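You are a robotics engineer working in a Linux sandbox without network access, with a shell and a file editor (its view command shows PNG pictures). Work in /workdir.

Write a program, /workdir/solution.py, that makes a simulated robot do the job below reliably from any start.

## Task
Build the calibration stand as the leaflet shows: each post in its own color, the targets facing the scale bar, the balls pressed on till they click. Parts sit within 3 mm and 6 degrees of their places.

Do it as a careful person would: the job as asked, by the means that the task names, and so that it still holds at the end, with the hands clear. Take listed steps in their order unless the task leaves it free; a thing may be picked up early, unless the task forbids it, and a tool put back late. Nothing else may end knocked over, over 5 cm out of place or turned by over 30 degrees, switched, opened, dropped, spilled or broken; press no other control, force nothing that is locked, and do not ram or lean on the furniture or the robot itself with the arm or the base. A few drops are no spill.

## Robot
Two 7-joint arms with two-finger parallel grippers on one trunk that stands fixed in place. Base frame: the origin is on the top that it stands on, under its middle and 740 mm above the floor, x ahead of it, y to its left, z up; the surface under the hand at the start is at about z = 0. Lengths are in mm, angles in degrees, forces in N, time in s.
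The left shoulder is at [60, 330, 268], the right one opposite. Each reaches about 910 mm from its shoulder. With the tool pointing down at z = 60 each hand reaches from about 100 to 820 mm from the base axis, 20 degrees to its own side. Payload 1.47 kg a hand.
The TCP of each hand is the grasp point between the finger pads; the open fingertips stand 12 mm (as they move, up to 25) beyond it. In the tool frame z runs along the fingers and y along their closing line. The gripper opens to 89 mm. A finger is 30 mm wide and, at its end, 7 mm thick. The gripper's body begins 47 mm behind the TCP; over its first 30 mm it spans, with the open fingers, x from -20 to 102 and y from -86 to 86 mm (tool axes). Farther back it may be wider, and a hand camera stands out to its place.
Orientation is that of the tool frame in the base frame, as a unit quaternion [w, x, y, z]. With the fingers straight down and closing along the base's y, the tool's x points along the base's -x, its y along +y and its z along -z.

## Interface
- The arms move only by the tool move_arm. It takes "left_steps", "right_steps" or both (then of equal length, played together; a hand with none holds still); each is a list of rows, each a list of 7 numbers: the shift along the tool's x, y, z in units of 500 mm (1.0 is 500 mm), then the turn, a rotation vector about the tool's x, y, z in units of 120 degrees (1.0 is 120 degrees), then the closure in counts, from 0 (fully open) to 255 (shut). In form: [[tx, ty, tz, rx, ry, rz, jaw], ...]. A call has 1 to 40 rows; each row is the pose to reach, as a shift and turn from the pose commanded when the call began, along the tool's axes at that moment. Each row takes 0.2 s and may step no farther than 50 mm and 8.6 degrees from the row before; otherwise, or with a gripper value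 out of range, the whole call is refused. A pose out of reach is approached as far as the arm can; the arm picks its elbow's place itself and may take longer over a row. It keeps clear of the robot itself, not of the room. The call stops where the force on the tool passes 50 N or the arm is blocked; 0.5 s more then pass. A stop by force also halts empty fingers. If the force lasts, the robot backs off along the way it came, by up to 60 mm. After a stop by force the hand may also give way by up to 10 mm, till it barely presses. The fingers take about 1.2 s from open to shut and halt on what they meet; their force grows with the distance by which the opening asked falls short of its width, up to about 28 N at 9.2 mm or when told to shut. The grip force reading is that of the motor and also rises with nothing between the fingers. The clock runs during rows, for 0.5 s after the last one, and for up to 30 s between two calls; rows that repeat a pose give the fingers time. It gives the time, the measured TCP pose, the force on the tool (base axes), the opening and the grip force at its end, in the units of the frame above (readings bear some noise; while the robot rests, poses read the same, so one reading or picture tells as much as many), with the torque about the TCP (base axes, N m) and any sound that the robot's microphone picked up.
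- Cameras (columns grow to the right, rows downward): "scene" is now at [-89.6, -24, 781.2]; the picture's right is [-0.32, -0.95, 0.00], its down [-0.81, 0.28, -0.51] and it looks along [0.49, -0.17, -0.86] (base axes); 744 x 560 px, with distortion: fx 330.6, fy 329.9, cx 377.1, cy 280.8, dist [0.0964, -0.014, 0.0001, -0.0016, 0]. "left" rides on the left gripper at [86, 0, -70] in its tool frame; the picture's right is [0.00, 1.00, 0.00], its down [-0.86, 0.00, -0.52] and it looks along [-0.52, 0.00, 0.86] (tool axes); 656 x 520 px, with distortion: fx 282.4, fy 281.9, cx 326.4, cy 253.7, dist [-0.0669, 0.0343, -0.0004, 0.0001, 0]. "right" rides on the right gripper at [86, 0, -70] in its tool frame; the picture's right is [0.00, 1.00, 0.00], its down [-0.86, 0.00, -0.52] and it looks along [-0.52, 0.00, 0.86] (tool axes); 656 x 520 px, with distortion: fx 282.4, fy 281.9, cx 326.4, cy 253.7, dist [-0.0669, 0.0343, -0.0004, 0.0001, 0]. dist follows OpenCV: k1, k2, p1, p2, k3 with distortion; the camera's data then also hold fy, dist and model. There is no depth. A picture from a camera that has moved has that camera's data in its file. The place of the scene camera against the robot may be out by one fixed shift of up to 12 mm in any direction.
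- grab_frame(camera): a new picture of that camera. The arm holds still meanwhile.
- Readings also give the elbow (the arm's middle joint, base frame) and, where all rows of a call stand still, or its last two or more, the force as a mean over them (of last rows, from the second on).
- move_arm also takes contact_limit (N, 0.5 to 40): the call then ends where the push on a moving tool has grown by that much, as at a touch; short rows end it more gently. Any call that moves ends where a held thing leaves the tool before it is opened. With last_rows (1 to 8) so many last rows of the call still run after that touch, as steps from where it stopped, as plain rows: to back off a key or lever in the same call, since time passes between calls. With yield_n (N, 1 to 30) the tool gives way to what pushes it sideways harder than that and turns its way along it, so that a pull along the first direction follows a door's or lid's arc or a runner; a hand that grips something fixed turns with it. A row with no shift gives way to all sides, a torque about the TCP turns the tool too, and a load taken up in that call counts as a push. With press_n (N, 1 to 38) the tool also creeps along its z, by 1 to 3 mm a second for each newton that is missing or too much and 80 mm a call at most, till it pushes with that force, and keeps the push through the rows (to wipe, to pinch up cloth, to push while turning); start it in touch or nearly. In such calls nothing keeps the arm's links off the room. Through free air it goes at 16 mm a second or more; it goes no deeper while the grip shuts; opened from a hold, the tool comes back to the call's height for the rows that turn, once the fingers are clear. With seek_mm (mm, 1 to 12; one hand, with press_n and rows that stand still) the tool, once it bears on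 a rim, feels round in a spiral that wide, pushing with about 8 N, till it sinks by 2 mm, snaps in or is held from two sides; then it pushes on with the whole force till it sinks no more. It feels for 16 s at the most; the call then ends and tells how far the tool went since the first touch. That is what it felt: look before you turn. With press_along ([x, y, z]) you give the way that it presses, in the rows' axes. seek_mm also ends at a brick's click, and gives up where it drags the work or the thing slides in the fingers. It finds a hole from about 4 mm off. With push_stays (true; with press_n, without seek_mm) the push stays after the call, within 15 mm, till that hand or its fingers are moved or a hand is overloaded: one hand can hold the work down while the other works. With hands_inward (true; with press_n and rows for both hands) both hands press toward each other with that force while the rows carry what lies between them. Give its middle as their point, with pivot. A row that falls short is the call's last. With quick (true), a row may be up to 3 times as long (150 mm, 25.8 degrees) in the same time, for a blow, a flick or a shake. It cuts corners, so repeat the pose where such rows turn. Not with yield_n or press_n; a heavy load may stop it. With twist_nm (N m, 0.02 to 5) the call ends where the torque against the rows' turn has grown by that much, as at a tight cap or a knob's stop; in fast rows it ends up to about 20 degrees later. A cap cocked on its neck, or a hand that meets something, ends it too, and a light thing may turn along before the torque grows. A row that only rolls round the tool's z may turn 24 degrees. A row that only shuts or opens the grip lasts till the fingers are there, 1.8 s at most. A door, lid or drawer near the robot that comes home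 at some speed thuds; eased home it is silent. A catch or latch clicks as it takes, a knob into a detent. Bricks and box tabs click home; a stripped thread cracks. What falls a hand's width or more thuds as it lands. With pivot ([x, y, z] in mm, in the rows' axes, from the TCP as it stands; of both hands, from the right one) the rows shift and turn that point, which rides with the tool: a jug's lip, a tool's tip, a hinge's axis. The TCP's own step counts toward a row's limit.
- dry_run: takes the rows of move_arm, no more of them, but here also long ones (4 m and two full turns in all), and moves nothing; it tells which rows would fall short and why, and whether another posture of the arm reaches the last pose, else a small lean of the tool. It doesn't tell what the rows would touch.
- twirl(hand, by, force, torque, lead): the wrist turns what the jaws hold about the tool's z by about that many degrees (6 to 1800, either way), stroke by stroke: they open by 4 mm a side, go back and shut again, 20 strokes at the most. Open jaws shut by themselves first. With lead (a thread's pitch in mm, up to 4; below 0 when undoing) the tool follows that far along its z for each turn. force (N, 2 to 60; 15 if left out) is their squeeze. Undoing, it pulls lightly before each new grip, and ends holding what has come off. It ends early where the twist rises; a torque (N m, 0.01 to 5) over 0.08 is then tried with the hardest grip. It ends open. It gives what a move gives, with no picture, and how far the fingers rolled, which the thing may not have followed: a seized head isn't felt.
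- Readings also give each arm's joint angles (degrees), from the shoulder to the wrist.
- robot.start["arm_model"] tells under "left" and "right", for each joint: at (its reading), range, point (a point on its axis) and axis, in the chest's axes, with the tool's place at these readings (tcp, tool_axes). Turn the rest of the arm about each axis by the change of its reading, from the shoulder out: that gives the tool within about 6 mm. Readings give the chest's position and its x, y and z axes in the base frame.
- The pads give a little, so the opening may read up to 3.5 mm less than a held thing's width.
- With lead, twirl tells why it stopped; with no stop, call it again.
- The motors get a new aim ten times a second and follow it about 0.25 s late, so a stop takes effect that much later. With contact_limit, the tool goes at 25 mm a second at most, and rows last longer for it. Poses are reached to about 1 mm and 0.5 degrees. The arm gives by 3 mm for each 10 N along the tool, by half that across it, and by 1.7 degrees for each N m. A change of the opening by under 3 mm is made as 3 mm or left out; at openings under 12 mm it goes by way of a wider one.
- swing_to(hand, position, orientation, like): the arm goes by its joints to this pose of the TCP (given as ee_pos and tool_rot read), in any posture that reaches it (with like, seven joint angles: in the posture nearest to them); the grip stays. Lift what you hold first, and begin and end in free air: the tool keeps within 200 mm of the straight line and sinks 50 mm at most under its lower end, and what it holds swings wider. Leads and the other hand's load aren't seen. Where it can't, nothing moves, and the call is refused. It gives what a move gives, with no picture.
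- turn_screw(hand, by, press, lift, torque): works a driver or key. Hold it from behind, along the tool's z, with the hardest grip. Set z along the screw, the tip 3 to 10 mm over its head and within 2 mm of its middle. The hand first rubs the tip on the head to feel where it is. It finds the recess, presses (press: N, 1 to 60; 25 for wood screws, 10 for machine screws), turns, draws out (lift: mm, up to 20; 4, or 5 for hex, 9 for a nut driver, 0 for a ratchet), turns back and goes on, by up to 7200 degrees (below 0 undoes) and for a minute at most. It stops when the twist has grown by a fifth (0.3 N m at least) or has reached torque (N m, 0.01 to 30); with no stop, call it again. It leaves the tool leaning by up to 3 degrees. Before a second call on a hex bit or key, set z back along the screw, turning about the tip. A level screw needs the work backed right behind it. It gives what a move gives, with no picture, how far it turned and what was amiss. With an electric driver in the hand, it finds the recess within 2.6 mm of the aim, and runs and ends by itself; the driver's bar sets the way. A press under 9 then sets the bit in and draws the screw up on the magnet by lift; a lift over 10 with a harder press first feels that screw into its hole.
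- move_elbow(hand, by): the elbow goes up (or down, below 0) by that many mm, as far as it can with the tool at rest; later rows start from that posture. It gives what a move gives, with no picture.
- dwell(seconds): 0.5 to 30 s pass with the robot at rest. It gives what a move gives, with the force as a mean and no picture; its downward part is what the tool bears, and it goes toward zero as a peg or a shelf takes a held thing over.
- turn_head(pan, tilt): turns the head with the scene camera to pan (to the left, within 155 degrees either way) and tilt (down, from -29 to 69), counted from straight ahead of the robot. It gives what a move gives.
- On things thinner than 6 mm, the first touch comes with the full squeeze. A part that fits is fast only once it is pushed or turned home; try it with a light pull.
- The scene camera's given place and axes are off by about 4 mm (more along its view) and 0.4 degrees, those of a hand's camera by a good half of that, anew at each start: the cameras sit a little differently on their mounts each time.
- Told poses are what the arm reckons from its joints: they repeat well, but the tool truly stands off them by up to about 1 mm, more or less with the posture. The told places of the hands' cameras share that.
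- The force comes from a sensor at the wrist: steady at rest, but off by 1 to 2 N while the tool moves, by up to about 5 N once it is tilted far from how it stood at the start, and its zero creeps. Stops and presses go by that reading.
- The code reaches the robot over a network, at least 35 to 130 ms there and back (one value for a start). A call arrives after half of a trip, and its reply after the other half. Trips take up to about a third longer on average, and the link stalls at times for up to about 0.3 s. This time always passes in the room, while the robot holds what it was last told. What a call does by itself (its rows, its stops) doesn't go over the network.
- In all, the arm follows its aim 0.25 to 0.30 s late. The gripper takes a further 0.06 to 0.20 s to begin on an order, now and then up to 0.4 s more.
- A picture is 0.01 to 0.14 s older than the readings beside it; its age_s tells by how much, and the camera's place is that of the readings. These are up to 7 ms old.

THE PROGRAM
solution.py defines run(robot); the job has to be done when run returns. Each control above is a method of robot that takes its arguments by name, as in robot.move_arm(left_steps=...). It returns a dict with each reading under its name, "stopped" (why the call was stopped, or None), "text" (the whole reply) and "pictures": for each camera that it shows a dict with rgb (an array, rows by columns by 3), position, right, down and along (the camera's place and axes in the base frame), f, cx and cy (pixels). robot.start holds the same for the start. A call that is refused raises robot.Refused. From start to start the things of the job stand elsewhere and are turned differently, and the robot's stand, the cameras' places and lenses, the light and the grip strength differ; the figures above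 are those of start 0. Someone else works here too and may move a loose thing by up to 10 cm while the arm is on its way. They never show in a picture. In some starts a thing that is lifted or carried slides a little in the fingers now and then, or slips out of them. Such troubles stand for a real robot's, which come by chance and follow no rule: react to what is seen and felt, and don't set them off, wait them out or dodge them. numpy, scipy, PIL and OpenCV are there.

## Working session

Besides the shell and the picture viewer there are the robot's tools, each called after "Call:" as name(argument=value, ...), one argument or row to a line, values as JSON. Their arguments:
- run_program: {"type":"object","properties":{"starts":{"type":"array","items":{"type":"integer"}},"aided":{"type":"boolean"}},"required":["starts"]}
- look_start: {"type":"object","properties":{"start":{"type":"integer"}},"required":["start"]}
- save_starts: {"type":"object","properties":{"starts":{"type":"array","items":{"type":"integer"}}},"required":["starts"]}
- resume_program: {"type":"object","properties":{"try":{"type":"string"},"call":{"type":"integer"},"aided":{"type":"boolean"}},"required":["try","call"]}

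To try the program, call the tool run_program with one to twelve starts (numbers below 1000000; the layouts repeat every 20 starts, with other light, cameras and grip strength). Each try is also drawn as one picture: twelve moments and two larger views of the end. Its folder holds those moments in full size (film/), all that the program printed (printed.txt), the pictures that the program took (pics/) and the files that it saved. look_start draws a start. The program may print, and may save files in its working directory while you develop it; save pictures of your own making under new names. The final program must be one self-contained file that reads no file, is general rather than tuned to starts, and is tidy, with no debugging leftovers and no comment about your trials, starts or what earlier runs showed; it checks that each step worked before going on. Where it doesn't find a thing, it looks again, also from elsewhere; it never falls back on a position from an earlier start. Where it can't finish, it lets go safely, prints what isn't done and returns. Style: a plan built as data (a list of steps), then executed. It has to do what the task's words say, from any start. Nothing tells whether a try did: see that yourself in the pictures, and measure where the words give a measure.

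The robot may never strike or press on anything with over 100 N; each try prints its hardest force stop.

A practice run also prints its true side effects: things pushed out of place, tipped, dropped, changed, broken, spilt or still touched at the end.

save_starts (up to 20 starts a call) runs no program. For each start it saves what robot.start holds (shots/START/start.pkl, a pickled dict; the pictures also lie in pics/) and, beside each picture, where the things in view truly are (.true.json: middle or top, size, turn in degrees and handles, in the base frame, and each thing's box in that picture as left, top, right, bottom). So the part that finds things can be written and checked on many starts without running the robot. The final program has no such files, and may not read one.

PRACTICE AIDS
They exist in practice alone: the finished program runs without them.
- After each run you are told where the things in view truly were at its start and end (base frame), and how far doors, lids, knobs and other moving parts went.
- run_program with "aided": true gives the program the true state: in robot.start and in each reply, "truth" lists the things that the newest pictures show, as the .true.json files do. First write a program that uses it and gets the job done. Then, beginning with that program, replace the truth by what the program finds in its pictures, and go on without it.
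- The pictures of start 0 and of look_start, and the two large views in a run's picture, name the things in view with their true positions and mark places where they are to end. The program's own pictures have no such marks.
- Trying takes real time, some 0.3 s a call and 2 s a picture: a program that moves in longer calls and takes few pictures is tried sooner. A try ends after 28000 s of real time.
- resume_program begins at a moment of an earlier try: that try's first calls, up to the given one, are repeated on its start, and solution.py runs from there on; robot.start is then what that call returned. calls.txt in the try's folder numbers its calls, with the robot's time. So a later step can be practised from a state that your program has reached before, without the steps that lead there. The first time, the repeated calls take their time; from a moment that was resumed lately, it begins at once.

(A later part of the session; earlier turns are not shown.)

```bash
cd /workdir && cat src/65_look.py src/70_build.py
```

```text
# ---------------------------------------------------------------- looking about

# Places of the right hand (x, y, z, yaw) from which its half of the table is seen; the left hand mirrors them.
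SURVEY = [(330, -430, 400, -70), (330, -130, 400, 0), (430, -150, 420, 180), (430, -480, 420, 180)]
LOW_ZONE = box((-2000, 2000), (-2000, 2000), (0, 60), 'wood')


class Scout:
    """Takes the hands' cameras round the table and keeps the world up to date."""

    def __init__(self, world, arms):
        self.world, self.arms = world, arms
        self.views, self.ready = [], False

    def look_from(self, arm, posture):
        arm.travel(posture)
        arm.set_opening(MAX_OPENING)
        self.views.append(arm.picture())
        return self.views[-1]

    def survey(self, turn=0):
        """Pictures of the whole table."""
        views = []
        for arm, (x, y, z, yaw) in itertools.product(self.arms, SURVEY):
            side = -np.sign(arm.chain.shoulder[1])
            posture = arm.reach([Pose((x, side * y, z), pointing(side * yaw + turn))], hand_beads(MAX_OPENING))[0]
            if posture is not None:
                views.append(self.look_from(arm, posture))
        return views

    def look_at(self, point, distance, arms, earlier=()):
        """A picture of a point from a side that differs from those of earlier views, or None."""
        beads, room, solids = hand_beads(MAX_OPENING), self.world.room() + [LOW_ZONE], self.world.solids() + HEAD_POLE
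        solids = [s for s in solids if s.distance(point) > 25]
        for farther, arm in itertools.product((1, 1.35), arms):
            options = []
            for yaw, pitch in itertools.product(range(0, 360, 30), (15, 0, 28, -12)):
                R = pointing(yaw, pitch)
                way = R @ spin(Y, -22) @ Z
                eye = point - farther * distance * way
                pose = Pose(eye - R @ arm.mount.p, R)
                novelty = min([angle(way, point - view.pose.p) for view in earlier] + [45])
                if (novelty < 15 or gap_to(room, pose(beads[:, :3]), beads[:, 3]) < 25
                        or cast(solids, eye, way[None])[1][0] < farther * distance - 10):
                    continue
                posture, cost = arm.reach([pose], beads)
                if posture is not None:
                    options.append((cost + abs(pitch - 15) / 12 - novelty / 6 + self.world.random.random(), posture))
            if options:
                return self.look_from(arm, min(options, key=lambda option: option[0])[1])
        return None

    def look_round(self, point, distances, arms=None):
        views = []
        for distance in distances:
            views += filter(None, [self.look_at(point, distance, arms or nearest_first(self.arms, point), views)])
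        return views

    def calibrate(self, arm):
        """Works out how the hand's camera really sits, from views of the plate."""
        plate = self.world.plate
        views = self.look_round(plate.middle, (300, 220, 220, 260), [arm])
        views += best_views([view for view in self.views if view.arm is arm and view not in views], plate.middle, 2)
        match = fit(plate, views, self.world.solids(plate), (5, 5, 0.01, 0.01, 0.01, 3), (8, 5, 3, 2, 1, 1),
                    calibrate=True)
        note('calibrate', arm.side, len(views), match, arm.camera_error)
        if match.share < 0.5:
            arm.camera_error = np.zeros(6)
            raise Trouble('the plate is not where it seemed to be')
        plate.pose = match.pose

    def get_bearings(self):
        """Finds the table and the fixtures, calibrates both cameras, and finds the parts."""
        world = self.world
        for arm in self.arms:
            arm.slide(arm.pose.shifted(max(0, 340 - arm.pose.p[2]) * Z), 40, contact_limit=15)
        self.views = []
        for turn in (0, 40, -40):
            self.survey(turn)
            world.table = find_table(self.views)
            world.find(world.fixtures, self.views)
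            if not (world.plate.lost or world.leaflet.lost or world.rack.lost):
                break
        if world.plate.lost:
            raise Trouble('the plate is nowhere to be seen')
        if not (world.leaflet.lost or world.rack.lost):
            world.unseen = [box((-60, 60), (-90, 90), (0, 150), 'wood').moved(world.rack.pose)]
        for arm in self.arms[::-1]:
            self.calibrate(arm)
        for thing in world.fixtures:
            views = [] if thing.lost or thing is world.plate else best_views(self.views, thing.middle)
            if views:
                thing.pose = fit(thing, views, world.solids(thing), LEVEL).pose
        world.find(world.parts, self.views)
        world.face_rack()
        for part in world.parts:
            if not part.lost:
                self.inspect(part)
        world.face_rack()
        world.unseen, self.ready = [], True

    def inspect(self, thing):
        """Has a close look at a thing from two sides; tells whether it is really there."""
        point = thing.middle
        close = [view for view in best_views(self.views, point, 4) if norm(view.pose.p - point) < 300]
        for _ in range(2):
            if max([angle(a.pose.p - point, b.pose.p - point) for a in close for b in close] + [0]) < 35:
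                close += filter(None, [self.look_at(point, 200, nearest_first(self.arms, point), close)])
        views = close if len(close) > 1 else best_views(self.views, point)
        return self.world.find([thing], views, point, 40)

    def leads(self, thing):
        """Hints at a lost thing: first from round where it was last seen, then from all over the table."""
        world = self.world
        last = thing.pose or (thing.kind in ('post', 'target') and world.rack.pose)
        if last:
            point = np.r_[last(thing.core)[:2], 20]
            yield world.leads(thing, self.look_round(point, (300, 300)), point, 260)
        for turn in (0, 40, -40):
            views = self.survey(turn)
            yield world.leads(thing, self.views[-2 * len(views):])

    def search(self, thing):
        """Finds a thing again, by a close look at each of the likeliest places."""
        last = thing.pose
        for poses in self.leads(thing):
            tried = []
            for pose in poses:
                if len(tried) < 2 and all(norm(pose(thing.core) - point) > 40 for point in tried):
                    thing.pose = pose
                    tried.append(thing.middle)
                    if self.inspect(thing):
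                        return
            thing.pose = last
        raise Trouble(f'the {thing.name} is nowhere to be seen')


# ---------------------------------------------------------------- the job

SHIFT_TOLERANCE, TURN_TOLERANCE = 3.0, 6.0
PRESS_FORCES = (26, 36)
MOST_TROUBLES, MOST_REPEATS = 30, 5


class Builder:
    """Works through the plan, and goes back over whatever has gone wrong."""

    def __init__(self, robot):
        self.robot, self.world = robot, World()
        self.arms = [Arm(robot, side, self.world) for side in ('left', 'right')]
        self.arms[0].other, self.arms[1].other = self.arms[::-1]
        self.scout = Scout(self.world, self.arms)
        self.carry, self.shunned = None, []

    # -- checks

    def sight(self, thing, views, spread, reaches=(6, 4, 2.5, 1.5, 1), frame=None):
        match = fit(thing, views, self.world.solids(thing), spread, reaches, frame=frame)
        note('sight', thing, views[0], match)
        return match

    def check_facing(self, part, match, views):
        """Makes sure that the pattern on a part is on the side where it is taken to be."""
        for pose in [] if part.kind in ROUND else part.lookalikes(match.pose)[1:]:
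            twin = fit(part, views, self.world.solids(part), np.ones(6), (1.5, 1), pose)
            if twin.support > 1.15 * abs(match.support) + 25:
                raise part.lose(f'the {part.name} faces another way')

    def is_seated(self, step, part, pose):
        shift, turn = step.offset(part, pose, self.world.plate)
        return norm(shift) < SHIFT_TOLERANCE and turn < TURN_TOLERANCE * (2 if part.kind == 'ball' else 1)

    def verify(self, step, part, views):
        match = self.sight(part, views, (2, 2, 2, 2, 2, 2))
        if match.share < 0.55 or not self.is_seated(step, part, match.pose):
            raise part.lose(f"the {part.name} doesn't seem to sit right")
        self.check_facing(part, match, views)
        part.pose, part.seated = match.pose, step

    def final_check(self):
        """Looks the finished stand over; a ball that is in its place vouches for its post."""
        plate = self.world.plate
        views = self.scout.look_round(plate.middle + 50 * Z, (300, 300, 300))
        self.sight_plate(views)
        for part in self.world.parts:
            if part.kind != 'post':
                self.verify(part.seated, part, views)

    def sight_plate(self, views):
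        plate = self.world.plate
        match = self.sight(plate, views, (3, 3, 0.3, 0.05, 0.05, 0.7), (4, 2.5, 1.5, 1))
        if match.seen > 60 and match.share < 0.35:
            for part in self.world.parts:
                if part.seated:
                    part.lose()
            raise plate.lose('the plate has moved')
        if match.seen > 60:
            self.world.move_plate(match.pose)

    def open_steps(self):
        return [step for step in PLAN if all(part.seated is not step for part in self.world.parts)]

    # -- handling

    def pick(self, carry):
        """Closes the fingers on a part, after a last look from just above it."""
        arm, part, grasp = carry.arm, carry.part, carry.grasp
        grip = part.pose.inverse() @ grasp.tool
        self.carry, self.scout.views = carry, []
        self.shunned.append(grasp.tool)
        arm.set_opening(grasp.opening)
        arm.travel(arm.reach([grasp.tool.shifted(grasp.rise), grasp.tool], hand_beads(grasp.opening),
                             self.world.room(part))[0])
        views = [arm.picture()]
        match = self.sight(part, views, LEVEL)
        if match.seen > 25:
            if match.share < 0.5 or norm(match.pose(part.core) - part.middle) > 4:
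                raise part.lose(f'the {part.name} is not where it was')
            self.check_facing(part, match, views)
            part.pose = match.pose
        tool = part.pose @ grip
        if not arm.can_slide(tool):
            raise Trouble(f'the {part.name} is out of reach this way')
        arm.slide(tool.shifted(0.7 * grasp.rise), contact_limit=12)
        if arm.slide(tool, 5, contact_limit=8)['stopped'] and norm(arm.pose.p - tool.p) > 2.5:
            raise part.lose(f'the fingers met something above the {part.name}')
        arm.set_opening(0)
        if abs(arm.opening - grasp.width + 1) > 4:
            raise part.lose(f'the fingers missed the {part.name}')
        match = self.sight(part, [arm.picture()], (3, 3, 0.3, 0.3, 0.3, 4), (4, 2.5, 1.5, 1))
        part.pose = match.pose if match.share > 0.5 else part.pose
        arm.load, arm.grip, arm.held_opening = part, arm.pose.inverse() @ part.pose, arm.opening
        self.shunned.pop()

    def lift(self, carry):
        """Raises the held part, first drawing it out from under any loose part that hangs over it."""
        arm, beads = carry.arm, thing_beads(carry.part.shape)
        loose = [s for part in self.world.parts if part is not arm.load and not part.lost for s in part.solids()]

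        def clearance(way):
            path = np.array([way / 2, way] + [way + height * Z for height in (8, 16, 24, 32)])
            return min(gap_to(loose, arm.load.pose(beads[:, :3]) + path[:, None], beads[:, 3]).min(), 2)

        ways = [np.zeros(3)] + list(20 * spin(Z, np.arange(0, 360, 45)) @ X + Z)
        way = max(ways, key=clearance) if arm.load.pose.p[2] < 5 else ways[0]
        arm.slide(arm.pose.shifted(way + carry.grasp.rise), 10, via=[arm.pose.shifted(way)])

    def bring(self, carry, height):
        """Takes the held part to some height above its goal."""
        arm = carry.arm
        tool = carry.goal @ arm.grip.inverse()
        arm.travel(arm.reach([tool.shifted(height * Z), tool])[0])

    def aim(self, step, carry):
        """Looks at the part in the fingers and at its seat, and gives the tool's pose that brings them together."""
        arm, part, views = carry.arm, carry.part, [carry.arm.picture()]
        self.sight_plate(views)
        line = arm.pose.R[:, 1]
        frame = Pose(arm.pose(carry.grasp.point), np.c_[unit(np.cross(line, -Z)), line, unit(line[2] * line - Z)])
        play = 3 if part.kind == 'ball' else 1
        match = self.sight(part, views, (1, 1, 3, play, 1.5 * play, play), frame=frame)
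        if match.share > 0.5:
            part.pose, arm.grip = match.pose, arm.pose.inverse() @ match.pose
        elif match.seen > 40 and match.share < 0.3:
            raise Trouble(f'the {part.name} has shifted in the fingers')
        goal = min(step.goals(self.world.plate), key=lambda goal: norm(goal.step_to(part.pose)[3:]))
        if part.kind in ROUND:
            goal = Pose(goal.p, onto(part.pose.R[:, 2], Z) @ part.pose.R)
        if step.onto:
            post = next(p for p in self.world.parts if p.name == step.onto)
            match = self.sight(post, views, (1, 1, 0.3, 1, 1, 0.1), (5, 3, 2, 1), frame=Pose(post.pose.p))
            if match.seen > 25 and match.share < 0.4:
                raise post.lose(f'the {post.name} is not in its socket')
            post.pose = match.pose
            goal.p[:2] = post.pose(POST_LENGTHS[post.shape[0].paint] * Z)[:2]
        return goal @ arm.grip.inverse()

    def insert(self, step, carry):
        """Lowers the held part onto its seat, feeling for the opening where it lands on a rim."""
        arm = carry.arm
        for _ in range(3):
            arm.slide(self.aim(step, carry).shifted((step.depth + 8) * Z), 8, contact_limit=6)
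            tool = self.aim(step, carry)
            touched = arm.slide(tool.shifted((-5 if step.onto else -1.5) * Z), 2.5,
                                via=[tool.shifted((step.depth + 6) * Z)] * 2, contact_limit=6)['stopped']
            note('insert', arm.pose.p - tool.p, arm.force)
            if arm.pose.p[2] - tool.p[2] > 2.5:
                arm.push(10, 5, seek_mm=4)
                note('seek', arm.pose.p - tool.p, arm.force)
            if -4 < arm.pose.p[2] - tool.p[2] < 0.6 * step.depth and (touched or not step.onto):
                carry.part.pose = tool @ arm.grip
                return
            arm.slide(Pose([*arm.pose.p[:2], tool.p[2] + step.depth + 40], arm.pose.R), 10)
        raise Trouble(f"the {carry.part.name} won't go in")

    def press(self, step, arm):
        """Presses the held ball down till it clicks, then stands its post upright again."""
        for force in PRESS_FORCES:
            arm.push(force, 10)
            note('press', arm.load.pose.p - (self.world.plate.pose @ step.seat).p, arm.force, arm.clicked)
            if arm.clicked:
                break
        for _ in range(2):
            shift = ((self.world.plate.pose @ step.seat).p - arm.load.pose.p) * [1, 1, 0]
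            arm.slide(arm.pose.shifted(shift), 3)
            note('centre', shift, arm.force)

    def release(self, carry):
        arm = carry.arm
        arm.load, self.scout.views = None, []
        arm.set_opening(carry.grasp.opening)
        arm.slide(arm.pose.shifted(HOVER * Z), 15)

    def lay_down(self, carry):
        """Lowers the held part onto the table at its goal."""
        arm = carry.arm
        self.bring(carry, HOVER)
        arm.slide((carry.goal @ arm.grip.inverse()).shifted(-Z), 4, contact_limit=5)
        self.release(carry)
        carry.part.lose()

    def fit_part(self, step, carry, in_place):
        """Takes a part to its seat, unless it is in place already, presses it on if it is a ball, and checks it."""
        arm, part = carry.arm, carry.part
        note('carry', step.title, carry.arm.side, carry.grasp.tool, carry.goal @ carry.part.pose.inverse() @ carry.grasp.tool, round(carry.cost, 1))
        self.pick(carry)
        arm.clicked = False
        if not in_place:
            self.lift(carry)
            self.bring(carry, step.lift)
            self.insert(step, carry)
        if step.onto:
            self.press(step, arm)
            part.pose.p[2] = carry.goal.p[2]
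        self.release(carry)
        self.verify(step, part, [arm.picture()])

    def candidates(self, step):
        """The loose parts that would do for a step, the nearest first."""
        seat = (self.world.plate.pose @ step.seat).p
        parts = [part for part in self.world.parts if part.name == step.part and not part.seated]
        return sorted(parts, key=lambda part: norm(part.pose.p - seat))

    def perform(self, steps):
        """One attempt at one of some steps whose order is free; if none can be done at once, it makes way for one."""
        plate, planner = self.world.plate, Planner(self.world, self.arms, self.shunned)
        for step in steps:
            parts = self.candidates(step)
            if self.is_seated(step, parts[0], parts[0].pose) and not step.onto:
                parts[0].seated = step
                return
            shift = step.offset(parts[0], parts[0].pose, plate)[0]
            on_post = step.onto and norm(shift[:2]) < 15 and abs(shift[2]) < 5
            carry = planner.carry(parts[:1] if on_post else parts, step.goals(plate), step.lift)
            if carry:
                return self.fit_part(step, carry, on_post)
        return self.make_way(steps[0], self.candidates(steps[0])[0], planner)

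    # -- getting over trouble

    def make_way(self, step, part, planner):
        """Lays a part down afresh, else pushes it free, else clears its neighbours away."""
        carry = planner.regrasp(step, part) or planner.removal(part)
        shove = not carry and planner.shove(part)
        carry = carry or not shove and planner.clearing(part)
        if carry:
            note('detour', carry.part, carry.arm.side, carry.grasp.tool, carry.goal @ carry.part.pose.inverse() @ carry.grasp.tool, f'{carry.part.name[:3]}{carry.cost:.0f}')
            self.pick(carry)
            self.lift(carry)
            self.lay_down(carry)
        elif shove:
            self.push_free(part, *shove)
        else:
            self.shunned = []
            raise part.lose(f'there is no way to take the {part.name}')

    def push_free(self, part, arm, start, end):
        """Pushes a part along gently with the shut fingertips."""
        note('shove', part, arm.side, start, end, '')
        self.shunned.append(start)
        self.scout.views = []
        arm.set_opening(0)
        arm.travel(arm.reach([start.shifted(HOVER * Z), start, end])[0])
        part.lose()
        if not arm.slide(start, 5, contact_limit=5)['stopped']:
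            arm.slide(end, 5, contact_limit=5)
        arm.slide(arm.pose.shifted(HOVER * Z), 15, via=[arm.pose.shifted(4 * unit(start.p - end.p))])

    def free_hands(self):
        """Leaves any held part on the table, and draws the hands up."""
        self.scout.views = []
        for arm in self.arms:
            if arm.load:
                part, grasp = arm.load, self.carry.grasp
                arm.slide(arm.pose.shifted(30 * Z), 10, contact_limit=10)
                held = Grasp(arm.pose, grasp.rise, grasp.point, grasp.width, grasp.opening, 0)
                goals = sum(self.world.lay_downs(part), []) + self.world.drop_offs(part, 3)
                carry = Planner(self.world, self.arms).carry_by(arm, part, [held], goals, HOVER)
                if carry:
                    self.lay_down(carry)
                else:
                    self.let_go(arm)
            elif arm.pose.p[2] < 280:
                arm.back_off()

    def let_go(self, arm):
        """Lowers the held part onto whatever is under it."""
        part = arm.load
        arm.slide(arm.pose.shifted(-arm.pose.p[2] * Z), 6, contact_limit=5)
        self.release(self.carry)
        part.lose()

    def advance(self):
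        """Does the next thing that is due; tells when the stand is built and checked."""
        if not self.scout.ready:
            self.scout.get_bearings()
        for thing in [self.world.plate] + self.world.parts:
            if thing.lost:
                self.scout.search(thing)
        steps = self.open_steps()
        if steps:
            self.perform([step for step in steps if step.stage == steps[0].stage])
        else:
            self.final_check()
        return not steps

    def build(self):
        troubles, troubled = [], False
        for _ in range(len(PLAN) + 2 * MOST_TROUBLES):
            try:
                if troubled:
                    self.free_hands()
                troubled = False
                if self.advance():
                    return True
            except (Trouble, self.robot.Refused) as trouble:
                print(f'Going back over it: {trouble}.')
                note('TROUBLE', trouble)
                troubles, troubled = troubles + [str(trouble)], True
                if len(troubles) == MOST_TROUBLES or troubles.count(str(trouble)) == MOST_REPEATS:
                    break
        return False

    def withdraw(self):
        for arm in self.arms:
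            try:
                if arm.load:
                    self.let_go(arm)
                elif arm.pose.p[2] < 200:
                    arm.back_off()
                arm.park()
            except (Trouble, self.robot.Refused) as trouble:
                print(f'While withdrawing: {trouble}.')


def run(robot):
    builder = Builder(robot)
    checked = builder.build()
    builder.withdraw()
    for step in builder.open_steps():
        print(f'Not done: {step.title}.')
    print('The stand is built and checked.' if checked else 'The stand could not be checked as finished.')
```

```bash
cd /workdir; ls dev runs | head -120; cat dev/spy.py; cat dev/lg.sh; cat dev/sum.py
```

```text
dev:
armfit.py
base0.py
cam0.py
dims.py
exp1.py
fake.py
fall.py
hook_aided.py
hook_survey.py
kin0.py
kin1.py
lg.sh
lib.py
ov.py
refind.py
regress.py
spy.py
sum.py
t_cal.py
t_find0.py
t_find1.py
t_noise.py
t_paint.py
t_route.py
t_sv.py
t_x.py
vt.py
why.py

runs:
002_start0
003_start0
004_start6
005_start4
006_start1
006_start10
006_start12
006_start14
006_start17
006_start18
006_start2
006_start3
007_start0
008_start11
008_start13
008_start14
008_start15
008_start7
008_start8
009_start20
009_start24
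009_start27
009_start32
010_start21
010_start22
010_start23
010_start25
010_start26
010_start27
010_start28
010_start29
011_start25
011_start30
011_start31
011_start33
011_start34
011_start35
011_start36
011_start37
011_start38
011_start39


import pickle,time,builtins,traceback,re
np.set_printoptions(precision=2,suppress=True,linewidth=200)
def show(a):
    if isinstance(a,Pose): return f'{a.p.round(1)} z{a.R[:,2]} yaw{heading(a.R[:,0]):.1f}'
    if isinstance(a,Match): return f'{show(a.pose)} seen {a.seen} share {a.share:.2f}'
    if isinstance(a,Thing): return f'{a.name}'
    if isinstance(a,View): return f'#{a.number}'
    return str(a)
def note(*a):
    with open('log.txt','a') as f:
        extra=''
        if a[0]=='sight': extra=f'  moved {(a[3].pose(a[1].core)-a[1].middle).round(1)} {turn_of(a[3].pose.R@a[1].pose.R.T).round(1)}'
        builtins.print(*[show(x) for x in a],extra,file=f)
def pose_t(p): return None if p is None else (p.p,p.R)
_picture=Arm.picture
def picture(self):
    v=_picture(self); v.number=self.robot.n
    d={k:x for k,x in v.__dict__.items() if k not in('fingers','tones')}; d['arm']=self.side; d['told']=pose_t(v.told); d['tool']=pose_t(v.tool); d['mount']=1
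    d['jpg']=cv2.imencode('.png',np.clip(d.pop('rgb')*.8+.5,0,255).astype(np.uint8))[1]; d['gain']=1/.8
    d['robot_range']=cv2.imencode('.png',np.clip(np.nan_to_num(v.robot_range/4,posinf=255),0,255).astype(np.uint8))[1]; d['error']=self.camera_error.copy()
    d['world']=[(pose_t(t.pose),t.lost,t.seated and PLAN.index(t.seated)) for t in self.world.things]; d['load']=self.load and self.world.things.index(self.load); d['truth']=self.robot.truth
    d['table']=(self.world.table.pose.p,self.world.table.half); d['postures']=(self.posture,self.other.posture)
    note(f' [{v.number}] picture',self.side)
    if self.load and self.robot.truth:
        T=self.robot.truth; T=T['things'] if isinstance(T,dict) else T
        t=min(T,key=lambda t:norm(np.array(t['centre'])-self.load.middle)+1000*(self.load.name.split()[-1] not in t['name']))
        note('   held truly',t['name'],self.pose.local(t['centre']),'tilt',t.get('tilt'),'yaw',t['yaw'])
    pickle.dump(d,open(f'view{v.number:03d}.pkl','wb')); return v
Arm.picture=picture
_find=World.find; FINDS=[]
def find(self,things,views,around=None,radius=0.0):
    rec=dict(things=[self.things.index(t) for t in things],views=[v.number for v in views],around=around,radius=radius,errors={v.arm.side:v.arm.camera_error.copy() for v in views},
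             world=[(pose_t(t.pose),t.lost,t.seated and PLAN.index(t.seated)) for t in self.things],table=(self.table.pose.p,self.table.half))
    note(f'find {len(FINDS)}',things[0].name,rec['views'],around,radius); r=_find(self,things,views,around,radius)
    rec['result']=[None if t.lost else pose_t(t.pose) for t in things]; FINDS.append(rec); pickle.dump(FINDS,open('finds.pkl','wb')); return r
World.find=find
class Spy:
    def __init__(s,r): s.r=r; s.start=r.start; s.Refused=r.Refused; s.last=r.start; s.n=0; s.truth=r.start.get('truth'); s.seen={}
    def __getattr__(s,n):
        def f(**k):
            s.n+=1
            try: o=getattr(s.r,n)(**k)
            except s.r.Refused as e: note('REFUSED',n,e); raise
            h=k.get('hand') or ('left' if 'left_steps' in k else 'right' if 'right_steps' in k else None)
            opts={a:b for a,b in k.items() if a in('contact_limit','press_n','seek_mm','yield_n')}
            if h and 'time' in o and n!='dry_run':
                rest=[l for l in o['text'].split('\n') if not re.match(r'(time|left|right|chest|head|stopped)',l)]
                note(f' [{s.n}] t{o["time"]:.0f}',n[:5],h[0],opts or '',o[h+'_ee_pos'],'F',o[h+'_force'],'op',o[h+'_opening'],
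                     ('off%.0f'%np.abs(np.array(o[h+'_joint angles'])-k['like']).max()) if 'like' in k else '',*(['STOP:',re.sub(r'stopped in|\(.*hand\)|; the commanded.*','',o['stopped'])[:150]] if o['stopped'] else []),' | '.join(rest)[:300])
            elif 'heard' in o.get('text',''): note(f' [{s.n}]',n,[l for l in o['text'].split('\n') if 'heard' in l])
            if n=='dry_run' and 'short' in o['text']: note(' dry',o['text'][:300])
            if o.get('truth'): s.truth=o['truth']
            if 'time' in o: s.last=o
            return o
        return f
_run=run
def run(robot):
    t=time.time(); spy=Spy(robot)
    try: _run(spy)
    except Exception: note(traceback.format_exc()); print(traceback.format_exc()[-600:])
    note('END real',round(time.time()-t),'cpu',round(time.process_time()),'sim',spy.last['time'],'calls',spy.n)
#!/bin/bash
# lg.sh run pattern before after
grep -v "^truth0\|^\[{\|^{" /workdir/runs/$1/log.txt | grep -v dwell | grep -B${3:-10} -A${4:-3} -- "$2" | cut -c1-${5:-210}
import sys,glob,re
exec(open('/workdir/dev/lib.py').read())
# usage: sum.py NNN  -> initial finds against truth, troubles, odd insertions
for d in sorted(glob.glob(f'/workdir/runs/{sys.argv[1]}_*')):
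    st=int(d.split('start')[1]); L=open(d+'/log.txt').read().split('\n'); out=[]
    n=int([re.search(r'\[(\d+)\] picture',l) for l in L[[i for i,l in enumerate(L) if l.startswith(('carry','detour','END'))][0]:] if 'picture' in l][0].group(1)) if any(l.startswith('carry') for l in L) else None
    if n:
        w=run_view(d.split('/')[-1],n).w; T=[true_pose(t) for t in truth(st) if true_pose(t)]
        for th in w.things:
            c=[p for nm,p in T if nm==th.name]
            if th.lost: out.append(th.name+' LOST')
            elif c and th.kind in RESTS:
                p=min(c,key=lambda p:norm(p.p-th.pose.p)); e=norm(p.p-th.pose.p); a=angle(p.R[:,2],th.pose.R[:,2])
                if 2.5<e<40 or (a>3 and e<40): out.append(f'{th.name} {e:.1f}/{a:.0f}')
    ins=[float(re.findall(r'-?[\d.]+',l.split(']')[0])[2]) for l in L if l.startswith('insert')]
    low=[l.split('#')[0][6:]+re.search(r'#\d+',l).group(0)+' '+re.search(r'share (\S+)',l).group(1) for l in L if l.startswith('sight') and float(re.search(r'share (\S+)',l).group(1))<.6]
    print(st,'init',out,'ins',np.round(ins,1).tolist(),'low',low,'thud',sum('thud' in l for l in L),'refused',sum('REFUSED' in l for l in L),[l for l in L if l.startswith('END')][0][4:])
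```

```bash
cd /workdir && dev/lg.sh 011_start25 "^seek" 12 12 200; echo ------; dev/lg.sh 011_start33 "won't go in" 50 3 200 | head -80
```

```text
 [101] t259 swing l  [222.5, -88.4, 104.1] F [-0.1, 0.2, -1.6] op 24.0 off3  
 [102] t261 swing l  [277.4, -44.7, 115.7] F [0.0, -0.1, -1.4] op 24.0 off3  
 [104] picture left 
sight plate #104 [325.7 -50.6  -0.6] z[-0. -0.  1.] yaw-0.2 seen 483 share 0.86   moved [-0.1 -0.2 -0.4] [ 0.   0.  -0.1]
sight scale bar #104 [277.5 -50.8  82.7] z[ 0.   -0.03  1.  ] yaw-90.0 seen 602 share 0.97   moved [ 0.1 -0.1 -3.1] [2.  0.2 0.1]
 [105] t266 move_ l {'contact_limit': 6} [277.7, -42.5, 75.5] F [-0.1, 0.0, -1.4] op 24.0   
 [106] picture left 
sight plate #106 [325.1 -50.6  -0.5] z[-0. -0.  1.] yaw-0.1 seen 542 share 0.74   moved [-0.6 -0.1  0.2] [-0.   0.   0.1]
sight scale bar #106 [277.6 -49.8  43.1] z[-0. -0.  1.] yaw-89.9 seen 615 share 0.95   moved [-0.1 -0.1  0.1] [-0.1  0.1 -0. ]
 [107] t269 move_ l {'contact_limit': 6} [277.3, -43.1, 66.6] F [0.1, 0.2, -1.5] op 24.0  STOP:  row 8 : the force on the tool changed by as much as was asked  
insert [ 0.18  0.11 16.84] [ 0.1  0.2 -1.5] 
 [108] t288 move_ l {'press_n': 10, 'seek_mm': 4} [274.2, -39.1, 47.8] F [0.1, -1.9, 5.4] op 24.0  the left tool went since the first touch: [-3.1, 4.0, -1.8] 
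seek [-2.92  4.11 -1.96] [ 0.1 -1.9  5.4] 
 [109] t290 move_ l  [274.2, -39.2, 47.8] F [0.0, -0.1, 0.0] op 40.4   
 [110] t293 move_ l  [273.5, -37.3, 108.4] F [0.1, 0.2, -0.4] op 40.4   
 [111] picture left 
sight scale bar #111 [274.5 -46.7  17.2] z[ 0. -0.  1.] yaw-90.7 seen 496 share 1.00   moved [-2.5  3.9 -0.2] [ 0.   0.2 -0.6]
TROUBLE the scale bar doesn't seem to sit right 
 [112] t295 move_ l  [273.6, -37.3, 108.2] F [0.0, 0.1, -0.3] op 50.4   
 [113] t299 move_ l {'contact_limit': 15} [273.4, -42.5, 173.5] F [-0.1, 0.0, -0.3] op 50.4   
 [114] t302 swing l  [381.0, 315.8, 356.1] F [0.2, 0.3, -0.5] op 50.4 off0  
 [115] t304 swing l  [229.1, 620.2, 400.2] F [-0.1, 0.1, -0.4] op 50.4 off2  
 [117] t308 swing r  [423.8, -411.4, 423.4] F [0.1, -0.1, 0.0] op 88.8 off0  
 [118] t310 swing r  [196.1, -50.8, 213.2] F [0.0, -0.2, 0.2] op 88.8 off1  
 [120] picture right 
------
 [321] t731 move_ r {'contact_limit': 8} [453.5, 78.7, 38.0] F [-1.0, -0.4, -0.9] op 45.6   
 [322] t733 move_ r  [453.5, 78.8, 38.2] F [-0.9, -0.3, -0.5] op 37.6   
 [323] picture right 
sight ball #323 [455.9  74.9  18.6] z[-0.24  0.9   0.37] yaw-4.1 seen 75 share 0.75   moved [ 0.4 -0.3 -0.2] [-0. -0. -0.]
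 [324] t737 move_ r  [453.7, 78.9, 102.7] F [-0.9, -0.5, -1.4] op 37.6   
 [325] t738 swing r  [453.3, 79.1, 137.2] F [-0.9, -0.3, -1.6] op 37.6 off1  
 [326] t741 swing r  [410.5, 68.3, 177.9] F [-0.9, -0.3, -0.7] op 37.6 off3  
 [327] t744 swing r  [325.1, 113.5, 247.6] F [-0.2, -0.4, -0.4] op 37.6 off3  
 [329] picture right 
sight plate #329 [274.4  99.9  -0.2] z[-0. -0.  1.] yaw0.0 seen 214 share 0.90   moved [-0.7 -0.4 -0. ] [ 0. -0. -0.]
sight ball #329 [315.  100.2 236.9] z[0. 0. 1.] yaw105.2 seen 53 share 0.98   moved [-0.  -0.2  0.5] [-0.1  0.   0. ]
sight yellow post #329 [313.9  98.6  18.6] z[-0.    0.01  1.  ] yaw45.2 seen 0 share 0.00   moved [0. 0. 0.] [-0. -0. -0.]
 [330] t750 move_ r {'contact_limit': 6} [323.3, 112.7, 206.2] F [-0.5, -0.2, -0.2] op 37.6   
 [331] picture right 
sight plate #331 [274.5  99.7  -0.2] z[-0. -0.  1.] yaw-0.0 seen 299 share 0.91   moved [ 0.1 -0.2  0. ] [ 0. -0. -0.]
sight ball #331 [313.4  99.2 195.6] z[0. 0. 1.] yaw105.2 seen 70 share 0.93   moved [ 0.1 -0.   0.2] [-0. -0.  0.]
sight yellow post #331 [314.   98.3  18.6] z[-0.    0.01  1.  ] yaw45.2 seen 0 share 0.00   moved [0. 0. 0.] [-0.  0.  0.]
 [332] t752 move_ r {'contact_limit': 6} [324.8, 113.3, 199.3] F [-0.5, -0.2, 0.5] op 37.6  STOP:  row 8 : the force on the tool changed by as much as was asked  
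insert [ 0.99  0.49 11.79] [-0.5 -0.2  0.5] 
 [333] t770 move_ r {'press_n': 10, 'seek_mm': 4} [324.5, 114.3, 199.2] F [-0.5, -0.4, 8.2] op 37.6  the right tool went since the first touch: [-0.2, 0.7, -0.2] 
seek [ 0.69  1.49 11.69] [-0.5 -0.4  8.2] 
 [334] t772 move_ r  [324.5, 113.6, 233.6] F [-0.6, -0.2, -0.3] op 37.6   
 [335] picture right 
sight plate #335 [274.7 100.4  -0.2] z[-0. -0.  1.] yaw0.0 seen 253 share 0.88   moved [0.2 0.8 0. ] [ 0. -0.  0.]
sight ball #335 [314.6 100.2 222.7] z[-0. -0.  1.] yaw105.2 seen 63 share 0.94   moved [-0.   0.  -0.1] [ 0. -0. -0.]
sight yellow post #335 [314.2  99.1  18.6] z[-0.    0.01  1.  ] yaw45.2 seen 0 share 0.00   moved [0. 0. 0.] [-0. -0. -0.]
 [336] t775 move_ r {'contact_limit': 6} [323.7, 113.1, 205.8] F [-0.5, -0.2, -0.2] op 37.6   
 [337] picture right 
sight plate #337 [274.6 100.3  -0.2] z[-0. -0.  1.] yaw0.0 seen 298 share 0.92   moved [-0.1 -0.1  0. ] [ 0. -0.  0.]
sight ball #337 [313.8  99.7 195. ] z[-0. -0.  1.] yaw105.2 seen 75 share 1.00   moved [0.  0.  0.1] [ 0.  0. -0.]
sight yellow post #337 [314.2  99.   18.6] z[-0.    0.01  1.  ] yaw45.2 seen 0 share 0.00   moved [0. 0. 0.] [0. 0. 0.]
 [338] t778 move_ r {'contact_limit': 6} [324.2, 114.3, 199.0] F [-0.5, -0.4, 0.6] op 37.6  STOP:  row 7 : the force on the tool changed by as much as was asked  
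insert [ 0.23  0.89 11.4 ] [-0.5 -0.4  0.6] 
 [339] t795 move_ r {'press_n': 10, 'seek_mm': 4} [323.8, 113.6, 198.8] F [-0.5, -0.4, 8.4] op 37.6  the right tool went since the first touch: [-0.7, -0.6, -0.1] 
seek [-0.17  0.19 11.2 ] [-0.5 -0.4  8.4] 
 [340] t798 move_ r  [323.7, 112.7, 234.1] F [-0.4, -0.2, -0.2] op 37.6   
 [341] picture right 
sight plate #341 [274.7  99.7  -0.2] z[-0. -0.  1.] yaw0.1 seen 245 share 0.89   moved [ 0.1 -0.6 -0. ] [ 0.  -0.   0.1]
sight ball #341 [313.6  99.2 223.4] z[0.   0.01 1.  ] yaw105.0 seen 67 share 0.93   moved [-0.   0.  -0.1] [ 0. -0.  0.]
sight yellow post #341 [314.2  98.4  18.6] z[-0.    0.01  1.  ] yaw45.3 seen 0 share 0.00   moved [0. 0. 0.] [0. 0. 0.]
 [342] t802 move_ r {'contact_limit': 6} [324.3, 112.9, 206.0] F [-0.3, -0.3, 0.0] op 37.6   
 [343] picture right 
sight plate #343 [274.6 100.4  -0.1] z[-0. -0.  1.] yaw0.0 seen 296 share 0.92   moved [-0.1  0.7  0.1] [ 0.  -0.  -0.1]
sight ball #343 [314.3  99.6 195.3] z[ 0. -0.  1.] yaw104.9 seen 75 share 0.95   moved [ 0.1 -0.   0.2] [-0. -0. -0.]
sight yellow post #343 [314.1  99.1  18.7] z[-0.    0.01  1.  ] yaw45.2 seen 0 share 0.00   moved [0. 0. 0.] [-0. -0.  0.]
 [344] t804 move_ r {'contact_limit': 6} [324.1, 113.5, 199.0] F [-0.4, -0.2, 0.9] op 37.6  STOP:  row 7 : the force on the tool changed by as much as was asked  
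insert [ 0.16  0.12 11.4 ] [-0.4 -0.2  0.9] 
 [345] t822 move_ r {'press_n': 10, 'seek_mm': 4} [324.0, 114.3, 198.9] F [-0.4, -0.6, 7.6] op 37.6  the right tool went since the first touch: [-0.8, 0.4, 0.0] 
seek [ 0.06  0.92 11.3 ] [-0.4 -0.6  7.6] 
 [346] t824 move_ r  [322.9, 113.7, 233.2] F [-0.1, -0.1, 0.0] op 37.6   
TROUBLE the ball won't go in 
 [347] t826 move_ r {'contact_limit': 10} [323.2, 113.7, 263.1] F [-0.4, -0.2, -0.1] op 37.6   
 [348] t829 swing r  [378.3, 172.1, 208.4] F [-0.1, -0.4, 0.2] op 37.6 off2  
 [349] t831 swing r  [428.2, 225.9, 176.0] F [0.0, -0.6, 0.4] op 37.6 off2  
```

```bash
cd /workdir && grep -n "REFUSED" runs/01[01]_*/log.txt | cut -c1-330; cat dev/lib.py dev/refind.py dev/regress.py dev/ov.py
```

```text
runs/010_start23/log.txt:361:REFUSED swing_to it found no way there; nothing moved 
runs/010_start25/log.txt:339:REFUSED swing_to it found no way there; nothing moved 
runs/010_start25/log.txt:340:REFUSED swing_to it found no way there; nothing moved 
runs/010_start25/log.txt:341:REFUSED swing_to it found no way there; nothing moved 
runs/010_start25/log.txt:422:REFUSED swing_to it found no way there; nothing moved 
runs/010_start25/log.txt:423:REFUSED swing_to it found no way there; nothing moved 
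runs/010_start25/log.txt:424:REFUSED swing_to it found no way there; nothing moved 
runs/010_start25/log.txt:507:REFUSED swing_to it found no way there; nothing moved 
runs/010_start25/log.txt:508:REFUSED swing_to it found no way there; nothing moved 
runs/010_start25/log.txt:509:REFUSED swing_to it found no way there; nothing moved 
runs/010_start29/log.txt:107:REFUSED swing_to it found no way there; nothing moved 
runs/011_start31/log.txt:129:REFUSED swing_to it found no way there; nothing moved 
runs/011_start31/log.txt:140:REFUSED swing_to it found no way there; nothing moved 
runs/011_start31/log.txt:360:REFUSED swing_to it found no way there; nothing moved 
runs/011_start31/log.txt:362:REFUSED swing_to it found no way there; nothing moved 
runs/011_start31/log.txt:367:REFUSED swing_to it found no way there; nothing moved 
runs/011_start31/log.txt:369:REFUSED swing_to it found no way there; nothing moved 
runs/011_start31/log.txt:390:REFUSED swing_to it found no way there; nothing moved 
runs/011_start31/log.txt:391:REFUSED swing_to it found no way there; nothing moved 
runs/011_start31/log.txt:392:REFUSED swing_to it found no way there; nothing moved 
runs/011_start31/log.txt:398:REFUSED swing_to it found no way there; nothing moved 
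runs/011_start31/log.txt:399:REFUSED swing_to it found no way there; nothing moved 
runs/011_start31/log.txt:400:REFUSED swing_to it found no way there; nothing moved 
runs/011_start31/log.txt:411:REFUSED swing_to it found no way there; nothing moved 
runs/011_start31/log.txt:412:REFUSED swing_to it found no way there; nothing moved 
runs/011_start37/log.txt:135:REFUSED swing_to it found no way there; nothing moved 
import sys,glob,pickle,json,time,types
for f in sorted(glob.glob('/workdir/src/*.py')): exec(compile(open(f).read(),f,'exec'))
np.set_printoptions(precision=2,suppress=True,linewidth=170)
CAMERA_MOUNT = Pose((86, 0, -70), spin(Y, -31.1) @ spin(Z, 90))
class FakeArm:
    def __init__(s,side): s.side=side; s.camera_error=np.zeros(6); s.calibrated=False
def load_views(path,arms=None):
    arms=arms or {s:FakeArm(s) for s in ('left','right')}; out=[]
    for d in pickle.load(open(path,'rb')):
        v=View.__new__(View); v.__dict__.update(d); v.arm=arms[d['arm']]; v.told=Pose(*d['told']); v.tool=Pose(*d['tool']); v.told=v.tool@CAMERA_MOUNT if 'mount' not in d else v.told
        v.rgb=d['rgb'].astype(np.float32); v.fingers=finger_solids(v.opening); v.robot_range=np.where(v.hidden,0,np.inf).astype(np.float32); out.append(v)
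    return out
def bgr(v,mask=False):
    im=np.clip(v.rgb[...,::-1],0,255).astype(np.uint8).copy()
    if mask:
        m=np.isfinite(v.robot_range)
        cs,_=cv2.findContours(m.astype(np.uint8),cv2.RETR_LIST,cv2.CHAIN_APPROX_NONE); cv2.drawContours(im,cs,-1,(255,0,255),1)
    return im
def grid(ims,n):
    h=max(i.shape[0] for i in ims); w=max(i.shape[1] for i in ims)
    ims=[np.pad(i,((0,h-i.shape[0]),(0,w-i.shape[1]),(0,0))) for i in ims]
    while len(ims)%n: ims.append(np.zeros_like(ims[0]))
    return np.vstack([np.hstack(ims[i:i+n]) for i in range(0,len(ims),n)])
def old_view(run,name,arms):
    o=pickle.load(open(f'/workdir/runs/{run}/{name}.pkl','rb')); side,p=list(o['pictures'].items())[0]
    v=View.__new__(View); v.arm=arms[side]
    U,_,Vt=np.linalg.svd(np.array([p['right'],p['down'],p['along']]).T); v.told=Pose(p['position'],U@Vt)
    v.focal=np.array([p['f'],p['fy']]); v.centre=np.array([p['cx'],p['cy']]); v.lens=np.array(p['dist'],float); v.rgb=p['rgb'].astype(np.float32)
    v.tool=v.told@CAMERA_MOUNT.inverse(); v.opening=88.9; v.fingers=finger_solids(88.9)
    v.hidden=np.zeros(v.rgb.shape[:2],bool); v.hidden[440:]=True; v.hidden[370:,:200]=True; v.hidden[370:,450:]=True; v.balance(); v.o=o
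    return v
def overlay(v,own,others=(),s=2,pad=12,reach=1.5,size=None):
    f=find_edges(v,own,list(others),reach)
    if f is None: return np.zeros((10,10,3),np.uint8)
    P,n,off,plain=f; uv=v.pixels(P)
    allp=v.pixels(np.vstack([q.outline(v.pose.p,3)[0] for q in own]))
    lo=np.clip(allp.min(0).astype(int)-pad,0,[600,480]); hi=np.clip(allp.max(0).astype(int)+pad,lo+10,[656,520])
    if size: s=size/max(hi-lo)
    im=cv2.resize((255*np.clip(v.rgb[lo[1]:hi[1],lo[0]:hi[0],::-1]/255,0,1)**.75).astype(np.uint8),None,fx=s,fy=s,interpolation=cv2.INTER_CUBIC)
    for a,o,p in zip(((uv-lo+.5)*s-.5).round().astype(int),off,plain):
        cv2.circle(im,tuple(int(b) for b in a),1,(0,255,0) if abs(o)<1.2 and p>.15 else (0,0,255),-1)
    return im
def truth(start):
    out=[]
    for f in glob.glob(f'/workdir/shots/{start%20}/pics/*.true.json'):
        for t in json.load(open(f))['things']:
            if not any(t['name']==o['name'] and t['centre']==o['centre'] for o in out): out.append(t)
    return out
def rundir(run): return glob.glob(f'/workdir/runs/*{run}')[0]
def run_view(run,n,arms=None):
    d=pickle.load(open(f'{rundir(run)}/view{n:03d}.pkl','rb')); v=View.__new__(View); v.__dict__.update(d)
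    v.arm=arms[d['arm']] if arms else FakeArm(d['arm'])
    if not arms: v.arm.camera_error=d['error']
    v.told=Pose(*d['told']); v.tool=Pose(*d['tool']); v.rgb=cv2.imdecode(d['jpg'],-1).astype(np.float32)*d['gain']; v.fingers=finger_solids(v.opening)
    r=cv2.imdecode(d['robot_range'],-1); v.robot_range=np.where(r==255,np.inf,r*4.).astype(np.float32)
    w=World(); w.table=Solid('box',Pose(d['table'][0]),d['table'][1],'wood')
    for t,(p,lost,seated) in zip(w.things,d['world']): t.pose=p and Pose(*p); t.lost=lost or not p; t.seated=None if seated is None else PLAN[seated]
    w.unseen=[]; v.w=w; v.load=None if d['load'] is None else w.things[d['load']]
    return v
def numbers(run): return sorted(int(f[-7:-4]) for f in glob.glob(f'{rundir(run)}/view*.pkl'))
def show(a):
    if isinstance(a,Pose): return f'{a.p.round(1)} z{a.R[:,2]} yaw{heading(a.R[:,0]):.1f}'
    if isinstance(a,Match): return f'{show(a.pose)} seen {a.seen} share {a.share:.2f}'
    if isinstance(a,Thing): return f'{a.name}'
    return str(a)
VERBOSE=False
def note(*a):
    if VERBOSE: print(*[show(x) for x in a])
def true_pose(t):
    c=np.array(t['centre'],float); n=t['name']
    if 'plate' in n: return 'plate',flat(c[0],c[1])
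    if n=='leaflet': return n,flat(c[0],c[1],0,t['yaw']+90)@flat(-97,0)
    if n=='scale bar': return n,flat(c[0],c[1],c[2]-6,t['yaw'])
    if 'post' in n: return n,flat(c[0],c[1],t['foot_top_z'][0])
    if 'target' in n: return 'target',flat(c[0],c[1],t['foot_top_z'][0],t['yaw']+90)
    if 'ball' in n: return 'ball',flat(c[0],c[1],c[2]+5)
def replay(run,k):
    rec=pickle.load(open(f'{rundir(run)}/finds.pkl','rb'))[k]; arms={s:FakeArm(s) for s in('left','right')}
    for s,e in rec['errors'].items(): arms[s].camera_error=e
    V=[run_view(run,n,arms) for n in rec['views']]; w=World(); w.table=Solid('box',Pose(rec['table'][0]),rec['table'][1],'wood')
    for t,(p,lost,seated) in zip(w.things,rec['world']): t.pose=p and Pose(*p); t.lost=lost; t.seated=None if seated is None else PLAN[seated]
    return w,[w.things[i] for i in rec['things']],V,rec
exec(open('/workdir/dev/lib.py').read())
# usage: re.py run k  -> replays find k, draws result
VERBOSE=True
w,things,V,rec=replay(sys.argv[1],int(sys.argv[2])); print('was',[r and show(Pose(*r)) for r in rec['result']])
w.find(things,V,rec['around'],rec['radius']); t=things[0]
if t.pose: cv2.imwrite('/workdir/v/a.png',grid([overlay(v,t.solids(),w.solids(t),size=400,pad=25) for v in (best_views(V,t.middle,4) or V)],4))
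exec(open('/workdir/dev/lib.py').read())
# usage: regress.py [-kind] run...  replays all finds, prints differences from what was recorded
args=sys.argv[1:]; late='-late' in args; args=[a for a in args if a[0]!='-']
LAST={}; CAND={}
def note(*a):
    if a[0]=='found': LAST[a[1]]=(a[2],CAND[id(a[2])])
    if a[0].strip()=='candidate': CAND[id(a[2])]=a[4]
for run in args:
    recs=pickle.load(open(f'{rundir(run)}/finds.pkl','rb')); t0=time.time(); out=[]; shares=[]
    for k,rec in enumerate(recs):
        if late and k<11 or k>13 and '25' in run and not late: continue
        w,things,V,rec=replay(run,k); w.find(things,V,rec['around'],rec['radius'])
        was=[(t.name,Pose(*r)) for t,r in zip(things,rec['result']) if r]
        for t in things:
            c=[p for n,p in was if n==t.name]
            if t.lost:
                if len(c)>sum(1 for o in things if o.name==t.name and not o.lost): out.append(f'{k}:{t.name} LOST')
                continue
            m=LAST.get(t)
            if m and rec['radius']==40: shares.append(f'{t.name[:3]}{m[0].share*100:.0f}/{m[1]*100:.0f}')
            if not c: out.append(f'{k}:{t.name} NEW {show(t.pose)} {m and m[0].share:.2f}'); continue
            p=min(c,key=lambda p:norm(p(t.core)-t.middle)); d=norm(p(t.core)-t.middle)
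            a=angle(p.R[:,2],t.pose.R[:,2]) if t.kind not in('target',) else norm(p.step_to(t.pose)[3:])
            if d>2+3*(t.kind not in RESTS) or a>6: out.append(f'{k}:{t.name} d{d:.0f} a{a:.0f} {show(t.pose)} {m and m[0].share:.2f}')
    print(run,f'{time.time()-t0:.0f}s',*shares,flush=True)
    for o in out: print('    ',o,flush=True)
exec(open('/workdir/dev/lib.py').read())
# usage: ov.py run n:index ...   (index into world.things; 0 leaflet 1 plate 2 rack 3 strip 4 case 5 lens 6 bar 7-9 balls 10 red 11 yellow 12 blue 13,14 targets; L = load; A = whole picture)
run=sys.argv[1]; ims=[]; size=480
for a in sys.argv[2:]:
    n,i=a.split(':'); v=run_view(run,int(n))
    if i=='A':
        im=bgr(v,False)
        for t in v.w.things:
            if t.pose and not t.lost:
                f=find_edges(v,t.solids(),v.w.solids(t),1.5)
                if f:
                    for u,o,p in zip(v.pixels(f[0]).round().astype(int),f[2],f[3]): cv2.circle(im,tuple(map(int,u)),0,(0,255,0) if abs(o)<1.2 and p>.15 else (0,0,255),-1)
    elif i=='R': im=bgr(v,False)
    else:
        t=v.load if i=='L' else v.w.things[int(i)]
        m=fit(t,[v],v.w.solids(t),(1,1,1,1,1,1),(3,2,1))
        im=overlay(v,t.solids(m.pose),v.w.solids(t),size=size,pad=20)
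    cv2.putText(im,a,(4,14),0,.5,(255,255,0),1); ims.append(im)
cv2.imwrite('/workdir/v/a.png',grid(ims,3 if ims[0].shape[1]>600 else 4))
```

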